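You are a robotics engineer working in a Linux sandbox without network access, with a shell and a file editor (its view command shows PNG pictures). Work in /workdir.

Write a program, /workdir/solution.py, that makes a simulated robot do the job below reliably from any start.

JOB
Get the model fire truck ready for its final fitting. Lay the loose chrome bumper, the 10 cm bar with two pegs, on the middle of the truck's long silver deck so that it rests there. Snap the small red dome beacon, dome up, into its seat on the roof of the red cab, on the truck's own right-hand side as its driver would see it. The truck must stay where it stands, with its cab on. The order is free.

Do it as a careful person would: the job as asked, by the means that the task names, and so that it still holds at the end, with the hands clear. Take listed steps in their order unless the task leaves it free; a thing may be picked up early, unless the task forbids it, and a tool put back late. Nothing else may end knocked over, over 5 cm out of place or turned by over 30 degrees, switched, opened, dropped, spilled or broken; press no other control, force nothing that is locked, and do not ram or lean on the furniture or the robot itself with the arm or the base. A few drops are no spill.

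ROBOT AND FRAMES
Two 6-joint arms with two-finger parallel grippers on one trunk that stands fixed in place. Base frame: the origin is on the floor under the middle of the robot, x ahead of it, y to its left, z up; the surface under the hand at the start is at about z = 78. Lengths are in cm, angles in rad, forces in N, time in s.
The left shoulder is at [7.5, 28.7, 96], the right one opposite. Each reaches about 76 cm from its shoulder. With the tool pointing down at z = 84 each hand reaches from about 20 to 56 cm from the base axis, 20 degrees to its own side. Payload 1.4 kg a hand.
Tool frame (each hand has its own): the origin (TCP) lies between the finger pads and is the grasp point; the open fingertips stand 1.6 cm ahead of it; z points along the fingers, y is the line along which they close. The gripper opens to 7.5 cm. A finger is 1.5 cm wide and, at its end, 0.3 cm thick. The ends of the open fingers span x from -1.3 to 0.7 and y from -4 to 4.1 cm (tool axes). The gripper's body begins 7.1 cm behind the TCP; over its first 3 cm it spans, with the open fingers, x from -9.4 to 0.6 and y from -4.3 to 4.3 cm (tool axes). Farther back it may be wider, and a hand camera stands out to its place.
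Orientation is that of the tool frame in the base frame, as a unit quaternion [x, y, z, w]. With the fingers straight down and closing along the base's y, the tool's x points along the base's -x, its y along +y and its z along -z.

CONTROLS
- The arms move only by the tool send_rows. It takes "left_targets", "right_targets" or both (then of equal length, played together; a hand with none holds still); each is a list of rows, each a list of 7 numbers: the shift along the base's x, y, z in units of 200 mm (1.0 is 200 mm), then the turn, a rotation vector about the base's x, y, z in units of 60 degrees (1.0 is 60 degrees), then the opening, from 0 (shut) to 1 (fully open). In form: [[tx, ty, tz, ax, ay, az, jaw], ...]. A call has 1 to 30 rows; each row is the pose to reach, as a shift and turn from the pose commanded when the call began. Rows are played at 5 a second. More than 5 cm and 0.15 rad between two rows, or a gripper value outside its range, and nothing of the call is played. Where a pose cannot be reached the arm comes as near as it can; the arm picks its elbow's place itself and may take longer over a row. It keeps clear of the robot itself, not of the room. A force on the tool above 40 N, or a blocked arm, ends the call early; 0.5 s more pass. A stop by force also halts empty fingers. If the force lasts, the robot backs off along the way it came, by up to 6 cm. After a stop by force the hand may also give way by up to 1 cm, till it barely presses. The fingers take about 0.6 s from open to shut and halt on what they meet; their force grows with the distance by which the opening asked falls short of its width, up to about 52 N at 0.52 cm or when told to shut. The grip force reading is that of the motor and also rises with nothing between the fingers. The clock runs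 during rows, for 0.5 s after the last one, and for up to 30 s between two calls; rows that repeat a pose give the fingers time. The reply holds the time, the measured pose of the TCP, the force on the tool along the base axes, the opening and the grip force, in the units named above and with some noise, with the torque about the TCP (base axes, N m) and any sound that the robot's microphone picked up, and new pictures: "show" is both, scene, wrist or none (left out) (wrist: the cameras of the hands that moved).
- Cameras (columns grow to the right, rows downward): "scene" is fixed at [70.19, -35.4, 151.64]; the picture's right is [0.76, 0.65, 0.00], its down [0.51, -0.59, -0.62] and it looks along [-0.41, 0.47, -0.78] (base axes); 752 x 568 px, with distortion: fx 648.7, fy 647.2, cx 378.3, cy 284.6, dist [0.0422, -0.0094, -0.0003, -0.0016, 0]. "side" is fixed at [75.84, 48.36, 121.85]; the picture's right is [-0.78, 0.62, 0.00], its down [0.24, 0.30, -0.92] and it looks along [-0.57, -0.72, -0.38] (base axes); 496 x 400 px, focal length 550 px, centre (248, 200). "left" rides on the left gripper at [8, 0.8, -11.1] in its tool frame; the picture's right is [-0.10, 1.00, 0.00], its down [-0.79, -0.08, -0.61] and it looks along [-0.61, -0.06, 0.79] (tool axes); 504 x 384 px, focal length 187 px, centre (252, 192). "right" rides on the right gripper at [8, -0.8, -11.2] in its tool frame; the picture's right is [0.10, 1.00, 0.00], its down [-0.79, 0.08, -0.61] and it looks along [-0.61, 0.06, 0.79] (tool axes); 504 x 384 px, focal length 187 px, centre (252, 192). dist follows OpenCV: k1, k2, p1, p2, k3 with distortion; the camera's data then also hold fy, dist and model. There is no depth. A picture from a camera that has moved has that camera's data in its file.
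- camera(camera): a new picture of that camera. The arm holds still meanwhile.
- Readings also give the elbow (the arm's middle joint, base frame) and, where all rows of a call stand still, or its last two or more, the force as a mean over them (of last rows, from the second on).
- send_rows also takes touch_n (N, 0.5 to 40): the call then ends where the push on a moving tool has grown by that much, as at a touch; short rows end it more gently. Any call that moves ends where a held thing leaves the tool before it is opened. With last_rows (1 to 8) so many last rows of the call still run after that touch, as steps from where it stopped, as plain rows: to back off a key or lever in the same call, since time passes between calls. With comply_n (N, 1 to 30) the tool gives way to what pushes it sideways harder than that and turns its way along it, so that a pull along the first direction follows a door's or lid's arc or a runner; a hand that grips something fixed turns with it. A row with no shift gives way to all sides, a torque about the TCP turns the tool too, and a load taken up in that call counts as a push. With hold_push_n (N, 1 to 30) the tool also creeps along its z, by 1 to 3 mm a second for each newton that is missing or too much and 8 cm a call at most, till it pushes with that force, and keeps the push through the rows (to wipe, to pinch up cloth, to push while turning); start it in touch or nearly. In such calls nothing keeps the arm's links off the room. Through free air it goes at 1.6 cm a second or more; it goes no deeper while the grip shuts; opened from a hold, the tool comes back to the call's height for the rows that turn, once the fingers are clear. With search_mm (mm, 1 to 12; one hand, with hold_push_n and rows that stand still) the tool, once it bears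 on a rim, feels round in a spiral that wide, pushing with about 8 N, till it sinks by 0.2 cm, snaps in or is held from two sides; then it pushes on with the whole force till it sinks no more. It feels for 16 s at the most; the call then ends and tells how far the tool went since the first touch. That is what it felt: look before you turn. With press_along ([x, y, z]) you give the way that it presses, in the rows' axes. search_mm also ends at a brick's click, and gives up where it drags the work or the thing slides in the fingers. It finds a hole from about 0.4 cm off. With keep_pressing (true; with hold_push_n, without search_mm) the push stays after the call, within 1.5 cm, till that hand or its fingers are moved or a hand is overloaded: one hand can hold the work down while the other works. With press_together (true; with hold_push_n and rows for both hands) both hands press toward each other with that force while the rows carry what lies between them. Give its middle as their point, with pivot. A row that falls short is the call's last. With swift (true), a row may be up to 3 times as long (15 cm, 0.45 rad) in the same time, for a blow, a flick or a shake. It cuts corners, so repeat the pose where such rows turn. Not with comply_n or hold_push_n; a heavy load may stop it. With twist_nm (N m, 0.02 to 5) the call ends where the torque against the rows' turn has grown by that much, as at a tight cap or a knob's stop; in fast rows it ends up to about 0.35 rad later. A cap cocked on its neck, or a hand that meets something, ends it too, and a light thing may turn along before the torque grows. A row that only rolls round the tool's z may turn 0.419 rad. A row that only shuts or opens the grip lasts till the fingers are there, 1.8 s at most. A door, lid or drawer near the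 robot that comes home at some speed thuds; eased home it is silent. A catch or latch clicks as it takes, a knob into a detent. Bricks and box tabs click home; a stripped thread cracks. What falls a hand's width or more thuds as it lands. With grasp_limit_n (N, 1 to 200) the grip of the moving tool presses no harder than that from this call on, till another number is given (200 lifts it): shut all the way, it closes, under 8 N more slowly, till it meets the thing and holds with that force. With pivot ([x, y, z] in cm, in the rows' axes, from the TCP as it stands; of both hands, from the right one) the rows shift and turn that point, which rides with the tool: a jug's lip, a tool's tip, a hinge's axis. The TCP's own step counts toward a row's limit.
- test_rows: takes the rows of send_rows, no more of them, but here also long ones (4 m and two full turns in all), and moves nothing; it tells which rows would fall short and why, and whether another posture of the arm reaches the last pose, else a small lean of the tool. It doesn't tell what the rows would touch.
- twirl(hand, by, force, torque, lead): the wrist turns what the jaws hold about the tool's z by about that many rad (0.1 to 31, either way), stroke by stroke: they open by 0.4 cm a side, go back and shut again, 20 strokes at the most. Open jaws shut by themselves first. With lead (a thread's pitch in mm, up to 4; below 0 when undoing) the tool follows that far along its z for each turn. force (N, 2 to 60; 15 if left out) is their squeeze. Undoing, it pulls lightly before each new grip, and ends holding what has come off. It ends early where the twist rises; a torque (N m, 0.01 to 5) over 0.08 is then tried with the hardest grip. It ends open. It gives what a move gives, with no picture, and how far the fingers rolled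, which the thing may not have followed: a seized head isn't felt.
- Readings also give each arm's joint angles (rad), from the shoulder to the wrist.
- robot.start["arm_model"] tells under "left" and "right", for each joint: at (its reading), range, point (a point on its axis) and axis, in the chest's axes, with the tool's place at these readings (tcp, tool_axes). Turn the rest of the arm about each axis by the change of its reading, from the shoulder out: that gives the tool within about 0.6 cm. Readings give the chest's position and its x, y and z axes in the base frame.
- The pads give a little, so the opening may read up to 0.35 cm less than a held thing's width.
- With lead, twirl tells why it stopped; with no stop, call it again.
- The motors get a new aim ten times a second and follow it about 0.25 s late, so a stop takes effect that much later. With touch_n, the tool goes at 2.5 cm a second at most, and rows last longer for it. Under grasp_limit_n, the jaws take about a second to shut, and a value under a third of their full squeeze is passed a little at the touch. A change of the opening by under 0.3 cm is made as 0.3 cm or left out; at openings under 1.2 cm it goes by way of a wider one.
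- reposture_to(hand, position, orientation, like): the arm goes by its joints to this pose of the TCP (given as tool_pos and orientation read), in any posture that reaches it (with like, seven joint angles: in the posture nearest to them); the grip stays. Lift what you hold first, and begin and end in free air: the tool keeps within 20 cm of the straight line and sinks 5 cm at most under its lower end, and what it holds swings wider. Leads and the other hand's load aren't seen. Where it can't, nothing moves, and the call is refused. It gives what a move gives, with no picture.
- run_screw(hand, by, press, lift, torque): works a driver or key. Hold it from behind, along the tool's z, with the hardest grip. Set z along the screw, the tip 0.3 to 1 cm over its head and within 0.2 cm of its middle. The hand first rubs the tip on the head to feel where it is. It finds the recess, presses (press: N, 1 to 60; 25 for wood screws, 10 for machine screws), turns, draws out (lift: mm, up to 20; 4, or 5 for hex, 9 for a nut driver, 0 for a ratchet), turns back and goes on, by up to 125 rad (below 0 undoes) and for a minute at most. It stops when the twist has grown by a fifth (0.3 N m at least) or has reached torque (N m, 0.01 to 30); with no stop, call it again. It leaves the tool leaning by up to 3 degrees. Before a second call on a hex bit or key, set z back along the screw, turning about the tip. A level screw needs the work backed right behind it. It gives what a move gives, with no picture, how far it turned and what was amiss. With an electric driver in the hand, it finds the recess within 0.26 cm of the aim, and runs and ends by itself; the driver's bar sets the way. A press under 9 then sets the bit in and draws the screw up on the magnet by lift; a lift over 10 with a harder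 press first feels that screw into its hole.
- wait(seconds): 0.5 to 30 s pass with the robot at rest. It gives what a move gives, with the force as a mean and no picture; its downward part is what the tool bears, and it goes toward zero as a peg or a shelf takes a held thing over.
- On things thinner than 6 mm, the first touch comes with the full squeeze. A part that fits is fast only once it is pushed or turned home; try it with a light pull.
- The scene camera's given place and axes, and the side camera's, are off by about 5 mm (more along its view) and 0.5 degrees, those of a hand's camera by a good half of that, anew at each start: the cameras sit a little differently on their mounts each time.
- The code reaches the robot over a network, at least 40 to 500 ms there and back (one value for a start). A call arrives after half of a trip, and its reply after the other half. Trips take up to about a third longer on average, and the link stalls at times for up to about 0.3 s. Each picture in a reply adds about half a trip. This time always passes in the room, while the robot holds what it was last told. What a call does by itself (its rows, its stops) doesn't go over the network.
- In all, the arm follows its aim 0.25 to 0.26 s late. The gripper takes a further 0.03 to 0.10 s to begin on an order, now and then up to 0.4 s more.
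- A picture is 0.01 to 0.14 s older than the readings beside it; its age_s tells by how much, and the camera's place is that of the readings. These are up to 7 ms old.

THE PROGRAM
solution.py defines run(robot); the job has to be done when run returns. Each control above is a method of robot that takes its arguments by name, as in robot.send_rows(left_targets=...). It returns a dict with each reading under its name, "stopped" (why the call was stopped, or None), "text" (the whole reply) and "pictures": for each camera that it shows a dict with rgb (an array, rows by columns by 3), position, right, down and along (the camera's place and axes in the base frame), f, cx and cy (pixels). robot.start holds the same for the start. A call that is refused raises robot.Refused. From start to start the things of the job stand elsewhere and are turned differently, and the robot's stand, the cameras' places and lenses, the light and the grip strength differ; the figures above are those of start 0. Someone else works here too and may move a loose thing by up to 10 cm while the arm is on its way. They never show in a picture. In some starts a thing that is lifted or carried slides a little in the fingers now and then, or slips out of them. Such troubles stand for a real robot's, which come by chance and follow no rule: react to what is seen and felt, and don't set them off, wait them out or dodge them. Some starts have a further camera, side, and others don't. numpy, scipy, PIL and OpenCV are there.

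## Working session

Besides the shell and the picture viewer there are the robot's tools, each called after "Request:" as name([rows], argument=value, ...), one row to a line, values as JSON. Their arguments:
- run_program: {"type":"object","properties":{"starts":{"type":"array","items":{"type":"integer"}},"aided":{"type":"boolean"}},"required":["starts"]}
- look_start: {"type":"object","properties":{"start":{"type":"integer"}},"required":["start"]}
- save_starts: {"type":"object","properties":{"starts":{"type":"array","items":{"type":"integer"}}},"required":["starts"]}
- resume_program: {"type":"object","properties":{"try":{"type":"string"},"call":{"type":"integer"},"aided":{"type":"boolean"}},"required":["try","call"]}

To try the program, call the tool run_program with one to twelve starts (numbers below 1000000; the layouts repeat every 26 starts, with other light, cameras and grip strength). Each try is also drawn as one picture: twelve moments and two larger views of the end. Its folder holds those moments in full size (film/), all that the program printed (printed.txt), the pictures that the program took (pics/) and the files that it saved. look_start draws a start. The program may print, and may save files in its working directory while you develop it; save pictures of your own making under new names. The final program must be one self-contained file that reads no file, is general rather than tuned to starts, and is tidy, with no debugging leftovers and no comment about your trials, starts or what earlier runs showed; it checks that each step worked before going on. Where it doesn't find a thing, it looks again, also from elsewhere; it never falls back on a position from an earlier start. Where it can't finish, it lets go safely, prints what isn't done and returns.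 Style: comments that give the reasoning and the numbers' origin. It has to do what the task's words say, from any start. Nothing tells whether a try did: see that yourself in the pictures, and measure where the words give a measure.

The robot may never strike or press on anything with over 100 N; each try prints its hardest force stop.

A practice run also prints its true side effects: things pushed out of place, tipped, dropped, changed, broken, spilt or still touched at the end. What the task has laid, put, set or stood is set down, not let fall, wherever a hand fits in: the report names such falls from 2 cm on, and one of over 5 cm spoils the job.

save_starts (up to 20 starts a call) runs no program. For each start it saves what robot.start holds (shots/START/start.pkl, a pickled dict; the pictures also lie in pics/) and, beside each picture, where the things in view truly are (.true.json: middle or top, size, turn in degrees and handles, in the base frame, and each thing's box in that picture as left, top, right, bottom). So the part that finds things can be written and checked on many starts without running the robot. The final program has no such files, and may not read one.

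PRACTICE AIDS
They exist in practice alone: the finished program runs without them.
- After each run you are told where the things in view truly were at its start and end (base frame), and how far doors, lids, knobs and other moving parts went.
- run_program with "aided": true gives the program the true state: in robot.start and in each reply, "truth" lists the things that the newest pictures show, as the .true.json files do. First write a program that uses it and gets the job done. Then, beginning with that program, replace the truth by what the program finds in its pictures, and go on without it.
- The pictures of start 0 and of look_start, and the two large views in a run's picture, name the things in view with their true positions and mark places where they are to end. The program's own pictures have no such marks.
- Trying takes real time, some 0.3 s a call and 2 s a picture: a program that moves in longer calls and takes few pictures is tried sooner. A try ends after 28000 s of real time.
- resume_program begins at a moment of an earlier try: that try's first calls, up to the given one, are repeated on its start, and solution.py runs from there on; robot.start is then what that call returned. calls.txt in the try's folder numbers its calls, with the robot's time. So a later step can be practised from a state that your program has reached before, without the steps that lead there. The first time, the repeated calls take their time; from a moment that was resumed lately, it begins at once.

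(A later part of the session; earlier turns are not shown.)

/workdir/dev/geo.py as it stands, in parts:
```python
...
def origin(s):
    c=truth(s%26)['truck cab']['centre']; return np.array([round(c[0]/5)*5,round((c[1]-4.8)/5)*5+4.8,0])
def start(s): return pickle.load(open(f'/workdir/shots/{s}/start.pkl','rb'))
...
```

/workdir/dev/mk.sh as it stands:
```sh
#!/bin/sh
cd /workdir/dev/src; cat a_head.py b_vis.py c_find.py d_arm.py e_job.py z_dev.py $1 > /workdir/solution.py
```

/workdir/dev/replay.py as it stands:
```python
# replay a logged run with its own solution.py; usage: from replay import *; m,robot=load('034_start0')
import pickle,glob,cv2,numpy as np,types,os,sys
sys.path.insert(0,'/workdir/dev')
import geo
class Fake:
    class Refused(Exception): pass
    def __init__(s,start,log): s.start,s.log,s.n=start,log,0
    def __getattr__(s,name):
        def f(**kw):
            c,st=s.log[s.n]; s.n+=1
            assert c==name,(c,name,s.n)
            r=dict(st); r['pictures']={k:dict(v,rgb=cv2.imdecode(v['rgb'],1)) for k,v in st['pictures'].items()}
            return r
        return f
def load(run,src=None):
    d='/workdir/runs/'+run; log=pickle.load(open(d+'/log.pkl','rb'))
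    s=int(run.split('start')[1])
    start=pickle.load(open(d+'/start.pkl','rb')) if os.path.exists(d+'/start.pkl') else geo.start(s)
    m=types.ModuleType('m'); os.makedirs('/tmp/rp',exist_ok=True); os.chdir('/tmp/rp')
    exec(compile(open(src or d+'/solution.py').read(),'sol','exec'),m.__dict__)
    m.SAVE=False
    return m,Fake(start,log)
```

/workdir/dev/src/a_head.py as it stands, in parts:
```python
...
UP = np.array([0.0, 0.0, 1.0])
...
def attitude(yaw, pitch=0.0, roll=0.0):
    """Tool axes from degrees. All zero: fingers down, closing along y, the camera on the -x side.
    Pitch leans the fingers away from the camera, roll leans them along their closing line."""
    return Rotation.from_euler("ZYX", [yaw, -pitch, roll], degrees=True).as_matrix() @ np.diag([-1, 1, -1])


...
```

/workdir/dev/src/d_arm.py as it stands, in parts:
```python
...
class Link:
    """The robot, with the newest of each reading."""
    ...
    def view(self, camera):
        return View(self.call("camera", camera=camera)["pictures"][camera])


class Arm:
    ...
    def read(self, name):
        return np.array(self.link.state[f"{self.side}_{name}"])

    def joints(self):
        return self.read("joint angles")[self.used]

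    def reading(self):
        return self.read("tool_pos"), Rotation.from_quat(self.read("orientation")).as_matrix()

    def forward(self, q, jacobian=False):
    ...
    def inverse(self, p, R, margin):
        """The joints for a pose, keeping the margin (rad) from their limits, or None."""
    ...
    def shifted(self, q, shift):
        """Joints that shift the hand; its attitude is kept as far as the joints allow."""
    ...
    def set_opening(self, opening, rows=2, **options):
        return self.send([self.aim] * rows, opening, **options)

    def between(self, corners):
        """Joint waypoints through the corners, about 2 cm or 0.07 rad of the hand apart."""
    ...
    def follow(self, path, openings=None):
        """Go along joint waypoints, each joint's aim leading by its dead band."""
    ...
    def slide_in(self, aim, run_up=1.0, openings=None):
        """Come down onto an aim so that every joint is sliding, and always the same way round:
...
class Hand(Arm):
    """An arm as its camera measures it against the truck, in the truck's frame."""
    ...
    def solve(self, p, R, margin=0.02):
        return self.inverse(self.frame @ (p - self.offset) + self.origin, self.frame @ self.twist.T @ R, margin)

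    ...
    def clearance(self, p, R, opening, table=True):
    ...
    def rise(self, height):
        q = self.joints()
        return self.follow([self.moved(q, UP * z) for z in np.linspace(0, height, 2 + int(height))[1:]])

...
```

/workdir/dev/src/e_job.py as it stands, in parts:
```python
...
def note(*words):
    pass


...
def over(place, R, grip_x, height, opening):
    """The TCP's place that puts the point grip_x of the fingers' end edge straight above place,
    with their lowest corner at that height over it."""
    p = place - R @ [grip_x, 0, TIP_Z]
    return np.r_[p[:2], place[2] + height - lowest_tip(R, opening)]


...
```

```bash
cd /workdir/dev; cat ../runs/039_start1/notes.txt | tr -s ' '
```

```text
zero z [-15 -12 -12 -11 -10 -10 -4] sh [-1 -1 -1 -1 -1 -1 -1] el [5 4 4 4 4 4 4] F [-6 0 -1 0 0 0 -1]
zero z [37 37 37 38 38 39 40] sh [-2 -2 -2 -2 -2 -2 -2] el [ -9 -10 -10 -10 -10 -10 -10] F [-5 -5 -6 -5 -5 -6 -5]
zero z [70 79 79 80 80 80 80] sh [ -9 -11 -11 -11 -9 -9 -9] el [-5 -6 -6 -8 -8 -8 -8] F [-14 -7 -8 -8 -7 -7 -8]
zero z [12 17 18 20 20 20 21] sh [-2 -4 -2 -2 -2 -2 -2] el [ 0 0 0 -1 -1 -1 -1] F [-10 -5 -4 -2 -3 -1 -2]
zero z [ 8 10 10 11 11 12 12] sh [-1 -1 -1 -1 -1 -1 -3] el [-1 -1 -1 -1 -1 -1 -1] F [-3 0 0 0 1 2 0]
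zero z [11 14 14 15 15 15 16] sh [-2 -2 -2 -2 -2 -2 -2] el [-1 -1 -1 -1 -1 -1 -1] F [-8 -1 -2 -1 -2 -2 -1]
tiny z [27 31 17 15 16 17 18] sh [-3 -5 -3 -5 -5 -5 -5] el [-1 1 2 6 6 6 4] F [13 -4 5 -4 -4 -3 -1]
tiny z [42 40 40 31 31 29 30] sh [-1 0 0 0 0 -1 -1] el [-13 -13 -13 -12 -12 -10 -10] F [5 3 2 4 4 0 1]
tiny z [ -4 -6 -5 -5 -27 -21 -20] sh [4 4 2 2 4 2 2] el [-6 -4 -4 -4 -1 1 1] F [ 5 0 -1 0 6 -3 -4]
tiny z [ 36 31 31 -20 -20 -20 -19] sh [7 7 7 9 9 9 9] el [-26 -25 -25 -9 -9 -9 -9] F [9 3 2 6 6 6 5]
tiny z [-10 -8 -8 -7 -6 -5 -5] sh [3 3 2 2 2 2 2] el [-3 -3 -1 -1 -1 -1 -1] F [-2 3 0 -2 -3 -2 -2]
tiny z [33 84 88 84 83 84 97] sh [-10 -10 -8 -5 -5 -5 -5] el [ 6 -11 -15 -18 -20 -20 -25] F [-9 -8 -9 -8 -7 -7 -3]
tinyjaw z [65 53 43 24 4 4 4] sh [-5 -4 -2 -4 0 -2 -2] el [-13 -9 -11 -2 1 1 1] F [-8 -6 5 3 6 3 4]
tinyjaw z [66 51 50 50 21 -3 26] sh [-8 -7 -7 -7 -7 -7 -7] el [-7 -7 -5 -7 6 13 6] F [ 0 4 1 1 0 -1 -6]
tinyjaw z [24 12 -4 -4 -4 -4 -5] sh [4 6 6 6 6 6 6] el [-18 -15 -11 -11 -11 -9 -9] F [10 6 7 6 5 2 7]
tinyjaw z [ 4 22 90 98 83 77 27] sh [-5 -6 -8 -5 -5 -6 -1] el [ 7 5 -17 -24 -21 -17 -7] F [ 8 -4 -8 -2 2 -7 5]
tinyjaw z [ 3 -3 17 97 43 59 73] sh [-7 -7 -9 -5 0 -4 -4] el [ 12 15 12 -27 -15 -16 -20] F [ 0 6 -4 -7 5 -7 -7]
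tinyjaw z [19 86 61 -4 28 67 15] sh [ 0 -3 0 4 0 0 4] el [ -7 -26 -24 -5 -10 -24 -10] F [-4 -8 3 5 -6 -3 5]
jaw z [ 14 -37 -36 -35 -35 69 -8] sh [0 0 0 0 0 0 1] el [ -4 13 13 13 13 -24 1] F [-9 7 3 3 3 -1 4]
jaw z [56 46 45 45 34 32 33] sh [-6 -4 -4 -4 -4 -4 -6] el [-8 -8 -7 -7 -7 -3 -3] F [-8 1 -1 0 5 -4 -4]
jaw z [-2 52 55 5 5 4 6] sh [-6 -8 -6 -6 -6 -6 -6] el [15 -1 -4 10 10 11 10] F [-13 -5 4 5 6 -2 5]
jaw z [-24 -48 -41 -44 -43 -41 -40] sh [5 4 4 4 2 2 2] el [-1 8 6 8 12 12 10] F [ 7 8 5 7 -2 0 2]
jaw z [ 3 -12 -12 -1 -19 -18 -18] sh [-6 -4 -6 -6 -4 -4 -4] el [10 12 16 12 16 14 14] F [ 3 7 -3 -4 3 4 4]
jaw z [ -1 0 -11 30 -7 13 13] sh [ 3 -2 -2 -4 -2 -4 -4] el [-7 2 5 -5 5 2 2] F [-6 6 6 0 6 -2 -2]
limitjaw z [ -3 -11 -10 -10 -10 -10 -10] sh [-6 -4 -4 -4 -4 -4 -4] el [11 11 9 9 9 9 11] F [-3 1 4 5 6 6 6]
limitjaw z [22 2 1 -2 78 -3 44] sh [-19 -17 -19 -17 -21 -17 -17] el [29 35 36 36 12 36 17] F [-6 3 0 2 -7 4 4]
limitjaw z [45 44 44 45 44 45 46] sh [-4 -4 -6 -4 -4 -4 -4] el [-8 -6 -6 -8 -6 -8 -8] F [ 0 -2 -5 -2 -5 -2 0]
limitjaw z [21 23 6 6 6 6 6] sh [-11 -11 -9 -9 -9 -9 -9] el [15 14 17 17 17 17 17] F [-6 -1 4 5 5 5 6]
limitjaw z [70 51 50 50 49 49 48] sh [0 1 1 1 1 1 1] el [-26 -21 -21 -21 -19 -21 -19] F [2 4 0 3 0 2 1]
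limitjaw z [32 58 57 57 40 27 26] sh [-8 -8 -6 -6 -6 -4 -6] el [ 1 -6 -10 -10 -3 -1 1] F [ -8 -7 4 2 -11 4 -1]
wait z [55 65 65 64 64 64 63] sh [-4 -4 -4 -4 -4 -4 -4] el [-13 -16 -16 -16 -16 -16 -16] F [-14 -1 -2 0 0 -1 -1]
wait z [24 46 46 47 47 47 47] sh [-7 -7 -7 -7 -7 -7 -7] el [ 4 -3 -3 -3 -3 -5 -5] F [-14 -4 -4 -4 -3 -4 -4]
wait z [ 8 9 9 10 11 11 12] sh [0 0 0 0 0 0 0] el [-4 -4 -5 -5 -5 -5 -5] F [-3 0 0 1 0 0 0]
wait z [-7 -4 -3 -2 -4 -3 -2] sh [12 12 12 12 12 12 12] el [-21 -21 -21 -21 -23 -23 -23] F [-6 -4 -3 -2 -3 -2 -3]
wait z [16 2 2 2 2 2 3] sh [-4 -2 -2 -2 -2 -4 -4] el [1 4 4 4 4 4 4] F [12 6 6 6 5 6 5]
wait z [24 25 26 27 27 28 28] sh [-1 -1 -1 -1 -1 -1 -1] el [-7 -7 -7 -7 -7 -8 -8] F [-5 -4 -3 -2 -2 -3 -2]
other z [62 61 61 61 62 62 63] sh [4 5 5 5 5 5 5] el [-30 -31 -31 -31 -31 -31 -31] F [-5 -7 -7 -7 -6 -6 -6]
other z [50 49 50 50 50 50 50] sh [1 1 1 1 1 1 1] el [-19 -21 -21 -21 -21 -21 -21] F [ 0 -3 -2 -2 -3 -2 -4]
other z [-41 -39 -38 -37 -36 -36 -34] sh [4 2 2 2 2 2 2] el [8 8 8 8 8 8 8] F [2 2 1 1 0 2 2]
other z [-27 -30 -29 -29 -29 -28 -28] sh [2 2 2 2 2 2 2] el [4 6 6 6 6 6 6] F [9 2 2 2 3 2 2]
other z [69 71 71 71 71 71 71] sh [-6 -6 -6 -6 -6 -6 -6] el [-14 -14 -14 -14 -14 -14 -14] F [-10 -9 -6 -9 -7 -7 -8]
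other z [23 20 20 19 19 19 19] sh [-7 -7 -7 -7 -7 -7 -7] el [8 8 8 8 8 8 8] F [11 5 5 5 5 4 6]
```

```bash
cd /workdir/dev; cat > t10.py <<'EOF'
from replay import *
import collections
m,_=load('034_start0')
class R: pass
r=R(); r.start=geo.start(0); h=m.Hand(m.Link(r),'left')
lay=collections.defaultdict(list)
for s in range(26): lay[tuple(geo.origin(s)[:2])].append(s)
for o,ss in sorted(lay.items()):
    h.origin=np.array([*o,0.]); dome=np.array([12,-2.8,78.]); out=[]
    for pitch in range(5,46,5):
        best=None
        for yaw in range(-120,121,5):
            Rr=m.attitude(yaw,pitch); p=m.over(dome,Rr,.4,0.3,2.8)
            gap=min(h.clearance(p+z*m.UP,Rr,2.8,table=False) for z in (0,2,4.5))
            if gap<1.3: continue
            q=h.solve(p,Rr,0.06)
            if q is not None and (best is None or q[2]>best[0]): best=(q[2],yaw)
        out.append('%d:%.2f@%d'%(pitch,*best) if best else '%d:-'%pitch)
    seat=[]
    for pitch in (5,15,25):
        Rr=m.attitude(-20,pitch); q=h.solve(m.over(m.SEAT,Rr,.4,.3,1),Rr,.06); seat.append('%.2f'%q[2] if q is not None else '-')
    print(o,ss,*out,'| seat',*seat)
EOF
python3 t10.py
cat > x2.py <<'EOF'

def run(robot):
    robot.start.setdefault('arm_model',geo.start(1)['arm_model'])
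    link=Link(robot); L=Hand(link,'left'); L.opening=2.8
    o=open('notes.txt','w'); rec=[]
    L.rise(3)
    for p,yaw,pitch in (([57,9,85],-55,27),([57,9,85],-55,35),([52,20,88],-20,20),([44,24,86],-20,10),([35,26,86],-20,5)):
        aim=L.inverse(np.array(p,float),attitude(yaw,pitch),0.02)
        L.follow(L.between([L.joints(),aim])); aim=L.aim
        rng=np.random.default_rng(1); rec=[]
        for k in range(12):
            a=L.shifted(aim,rng.normal(0,.1,3)); L.opening=2.6
            L.slide_in(a); row=[]
            for j,op in enumerate((None,2.2,1.8)):
                if op: L.set_opening(op,1)
                row.append(np.r_[L.reading()[0]-L.forward(a)[0]])
            rec.append(row)
        rec=np.array(rec)
        print(p,pitch,'q2 %.2f'%L.joints()[2],'sd slide',rec[:,0].std(0),'jump sd',np.diff(rec,axis=1).reshape(-1,3).std(0),'z jumps',(np.diff(rec,axis=1)[...,2].T*100).round().astype(int).ravel(),file=o,flush=True)
EOF
./mk.sh ../x2.py
```

```text
(40.0, 4.8) [0, 15, 19, 25] 5:0.42@85 10:- 15:0.63@-50 20:0.94@-50 25:1.15@-50 30:1.33@-50 35:1.47@-50 40:1.45@-70 45:1.42@-80 | seat 0.99 1.34 1.62
(40.0, 9.8) [2, 3, 13, 18] 5:0.88@90 10:0.74@85 15:0.96@-50 20:1.16@-50 25:1.33@-50 30:1.47@-50 35:1.60@-50 40:1.56@-70 45:1.50@-80 | seat 1.21 1.51 1.77
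(40.0, 14.8) [5, 9, 11, 24] 5:1.09@95 10:0.99@90 15:1.15@-50 20:1.31@-50 25:1.45@-50 30:1.58@-50 35:1.70@-50 40:1.62@-70 45:1.54@-80 | seat 1.36 1.63 1.87
(45.0, 9.8) [1, 4, 6, 8, 10, 12, 14, 16, 22] 5:- 10:- 15:- 20:0.61@-50 25:0.91@-50 30:1.12@-50 35:1.29@-50 40:1.21@-70 45:1.13@-80 | seat 0.77 1.21 1.53
(45.0, 14.8) [7, 20, 21, 23] 5:- 10:- 15:0.54@-50 20:0.87@-50 25:1.08@-50 30:1.25@-50 35:1.39@-50 40:1.28@-70 45:1.18@-80 | seat 0.99 1.35 1.64
(50.0, 14.8) [17] 5:- 10:- 15:- 20:- 25:- 30:0.74@-50 35:0.97@-50 40:0.79@-70 45:0.54@-80 | seat - 0.97 1.35
```

Request:
resume_program(try="034_start1", call=55)

```text
start 1: the program ran to its end; ended at 401 s after 186 calls; force stops 0; side effects: none; picture: runs/040_start1/film.png
truly, at the start (base frame, cm): chrome bumper middle [56.3, -9.4, 79.2], turned 9.0 degrees; truck deck top [45.2, -8.8, 83.8], turned -90.0 degrees; truck cab middle [45.0, 9.8, 83.8], turned -90.0 degrees; front left wheel middle [40.8, 7.5, 80.1], turned to -0.0 degrees (shut 0.0, open 360.0); rear left wheel middle [41.5, -20.4, 80.1], turned to -0.0 degrees (shut 0.0, open 360.0); boom rest middle [45.0, 2.3, 85.1], turned -90.0 degrees; model fire truck middle [44.9, -7.9, 82.1], turned -90.0 degrees; front right wheel middle [49.2, 7.5, 80.1], turned to -0.0 degrees (shut 0.0, open 360.0); rear right wheel middle [48.4, -20.4, 80.1], turned to -0.0 degrees (shut 0.0, open 360.0); roof beacon middle [57.0, 7.0, 78.6], turned -90.0 degrees
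truly, at the end (base frame, cm): chrome bumper middle [57.8, -8.3, 79.2], turned 4.0 degrees; truck deck top [45.2, -8.8, 83.8], turned -90.0 degrees; truck cab middle [45.0, 9.8, 83.8], turned -90.0 degrees; front right wheel middle [49.2, 7.5, 80.1], turned to -0.0 degrees (shut 0.0, open 360.0); boom rest middle [45.0, 2.3, 85.1], turned -90.0 degrees; roof beacon middle [57.0, 7.0, 78.6], turned -90.0 degrees; model fire truck middle [44.9, -7.9, 82.1], turned -90.0 degrees; rear left wheel middle [41.5, -20.4, 80.1], turned to -0.0 degrees (shut 0.0, open 360.0); rear right wheel middle [48.4, -20.4, 80.1], turned to -0.0 degrees (shut 0.0, open 360.0)
truly, parts that move: front left wheel turns from 0 (shut) to 360 (open) degrees: -0 at the start, -0 to -0 on the way, -0 at the end; rear left wheel turns from 0 (shut) to 360 (open) degrees: -0 at the start, -0 to -0 on the way, -0 at the end; front right wheel turns from 0 (shut) to 360 (open) degrees: -0 at the start, -0 to -0 on the way, -0 at the end; rear right wheel turns from 0 (shut) to 360 (open) degrees: -0 at the start, -0 to -0 on the way, -0 at the end
```

```bash
cd /workdir/dev; cat ../runs/040_start1/notes.txt | tr -s ' '
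```

```text
[57, 9, 85] 27 q2 0.90 sd slide [0.06 0.1 0.21] jump sd [0.06 0.06 0.07] z jumps [ -4 -1 -13 -4 -4 -17 1 9 -9 4 -18 -2 0 0 0 0 -11 4 0 1 1 5 -3 1]
[57, 9, 85] 35 q2 1.17 sd slide [0.11 0.09 0.13] jump sd [0.07 0.03 0.06] z jumps [ -5 7 6 -2 5 -1 16 0 0 7 1 -2 0 -1 -1 0 0 -19 0 0 -5 4 2 0]
[52, 20, 88] 20 q2 1.35 sd slide [0.04 0.07 0.1 ] jump sd [0.05 0.02 0.04] z jumps [ 2 2 0 1 2 16 -2 -2 0 -2 10 0 1 1 0 0 0 -1 1 0 1 -1 1 -1]
[44, 24, 86] 10 q2 1.65 sd slide [0.07 0.04 0.08] jump sd [0.04 0.03 0.02] z jumps [ 0 -2 1 -2 -3 0 1 -1 -8 4 1 0 0 2 0 0 0 1 0 0 0 -1 0 1]
[35, 26, 86] 5 q2 2.00 sd slide [0.05 0.03 0.09] jump sd [0.05 0.02 0.02] z jumps [ 0 0 0 1 -1 1 1 1 0 -2 0 0 -1 0 -3 -1 0 -1 -1 0 6 1 0 1]
```

```bash
cd /workdir/dev; cat > x3.py <<'EOF'

def run(robot):
    robot.start.setdefault('arm_model',geo.start(0)['arm_model'])
    link=Link(robot); L=Hand(link,'left'); L.opening=0
    def be():
        link.view('left'); return np.array(_S['roof beacon']['centre'])-[*_S['truck cab']['centre'][:2],0]
    try:
        aim=L.aim; goal=np.array([2.6,.4,88.4])
        for push in (0.3,0.5,0.7,0.9,1.1,1.3):
            for k in range(6):
                L.slide_in(aim); e=goal-be()
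                if np.abs(e[:2]).max()<0.05: break
                aim=L.shifted(aim,e*.7)
            free=be()[2]
            for k in range(2):
                h=L.slide_in(L.shifted(aim,-(free-87.9+push)*UP),1.5); be()
                note(push,h,L.read('wrist_force'),L,_S['truck cab']['centre'],_S['truck cab']['tilt'])
                if 'snap' in h: return
    finally:
        pickle.dump(_LOG,open('log.pkl','wb'))
EOF
./mk.sh ../x3.py
```

```text
(no output)
```

Request:
resume_program(try="034_start0", call=69, aided=true)

```text
start 0: the program ran to its end; ended at 198 s after 71 calls; force stops 0; side effects: beacon is still touched; picture: runs/041_start0/film.png
truly, at the start (base frame, cm): chrome bumper middle [51.4, -10.1, 79.4], turned 105.0 degrees; truck deck top [40.2, -13.8, 83.8], turned -90.0 degrees; truck cab middle [40.0, 4.8, 83.8], turned -90.0 degrees; front left wheel middle [35.8, 2.5, 80.1], turned to -0.0 degrees (shut 0.0, open 360.0); boom rest middle [40.0, -2.7, 85.1], turned -90.0 degrees; model fire truck middle [39.9, -12.9, 82.1], turned -90.0 degrees; rear left wheel middle [36.5, -25.4, 80.1], turned to -0.0 degrees (shut 0.0, open 360.0); front right wheel middle [44.2, 2.5, 80.1], turned to -0.0 degrees (shut 0.0, open 360.0); rear right wheel middle [43.4, -25.4, 80.1], turned to -0.0 degrees (shut 0.0, open 360.0); roof beacon middle [52.0, 2.0, 78.6], turned -90.0 degrees
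truly, at the end (base frame, cm): chrome bumper middle [40.4, -13.9, 85.0], turned -180.0 degrees; truck deck top [40.2, -14.0, 83.8], turned -90.0 degrees; truck cab middle [39.8, 4.5, 83.8], turned -89.0 degrees; roof beacon middle [42.4, 4.9, 87.7], turned -82.0 degrees; boom rest middle [40.0, -2.9, 85.1], turned -90.0 degrees; front right wheel middle [44.2, 2.3, 80.1], turned to 5.9 degrees (shut 0.0, open 360.0); front left wheel middle [35.8, 2.3, 80.1], turned to 5.8 degrees (shut 0.0, open 360.0); model fire truck middle [39.9, -13.2, 82.1], turned -90.0 degrees; rear left wheel middle [36.5, -25.6, 80.1], turned to 2.9 degrees (shut 0.0, open 360.0); rear right wheel middle [43.4, -25.6, 80.1], turned to 7.0 degrees (shut 0.0, open 360.0); mirror stay middle [78.7, 10.0, 78.4], turned -90.0 degrees; mirror head middle [80.2, 8.0, 78.5], turned -90.0 degrees; mirror strut middle [81.3, 8.0, 78.5], turned -90.0 degrees; mirror stay middle [81.7, 6.6, 78.5], turned -90.0 degrees; mirror stay middle [82.0, 9.6, 78.5], turned -90.0 degrees; mirror head middle [82.4, 10.8, 78.5], turned -90.0 degrees
truly, parts that move: front left wheel turns from 0 (shut) to 360 (open) degrees: -0 at the start, -0 to 8.9 on the way, 5.8 at the end; rear left wheel turns from 0 (shut) to 360 (open) degrees: -0 at the start, -0 to 5.6 on the way, 2.9 at the end; front right wheel turns from 0 (shut) to 360 (open) degrees: -0 at the start, -0 to 9 on the way, 5.9 at the end; rear right wheel turns from 0 (shut) to 360 (open) degrees: -0 at the start, -0 to 9.7 on the way, 7 at the end
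   #70 heard: snap
```

```bash
cd /workdir/dev; cat ../runs/041_start0/notes.txt | tr -s ' '
```

```text
#15 0.30 [ 2.6 -1.4 1.7] <l dp[0. 0. 0.] dR[0. 0. 0.] be[ 2.6 0.4 87.9] t4 y-80> (40.10 4.60 83.80) 0 
#17 0.30 [-2.5 2.1 -0.2] <l dp[0. 0. 0.] dR[0. 0. 0.] be[ 2.7 0.4 87.9] t4 y-80> (40.00 4.60 83.80) 0 
#32 0.50 [-4.9 3.5 -0.7] <l dp[0. 0. 0.] dR[0. 0. 0.] be[ 2.6 0.4 87.9] t5 y-80> (39.90 4.60 83.80) 0 
#34 0.50 [-5.2 3.5 -0.7] <l dp[0. 0. 0.] dR[0. 0. 0.] be[ 2.6 0.4 88.1] t5 y-80> (39.90 4.60 83.80) 0 
#49 0.70 [-7.8 5.4 -0.2] <l dp[0. 0. 0.] dR[0. 0. 0.] be[ 2.6 0.4 87.9] t4 y-81> (39.90 4.50 83.80) 0 
#51 0.70 [-2.9 1.9 1.5] <l dp[0. 0. 0.] dR[0. 0. 0.] be[ 2.6 0.5 87.9] t4 y-81> (39.90 4.40 83.80) 1 
#56 0.90 [ 3.4 -2.2 4.8] <l dp[0. 0. 0.] dR[0. 0. 0.] be[ 2.6 0.4 87.9] t4 y-81> (39.90 4.50 83.80) 0 
#58 0.90 [-3.8 3.4 0.9] <l dp[0. 0. 0.] dR[0. 0. 0.] be[ 2.6 0.4 87.9] t4 y-81> (39.90 4.50 83.80) 0 
#69 1.10 [-4. 2.8 2.6] <l dp[0. 0. 0.] dR[0. 0. 0.] be[ 2.7 0.5 87.9] t4 y-81> (39.90 4.30 83.90) 1 
#71 1.10 heard: snap [-4. 2. 0.9] <l dp[0. 0. 0.] dR[0. 0. 0.] be[ 2.6 0.4 87.7] t4 y-82> (39.80 4.50 83.80) 0 
```

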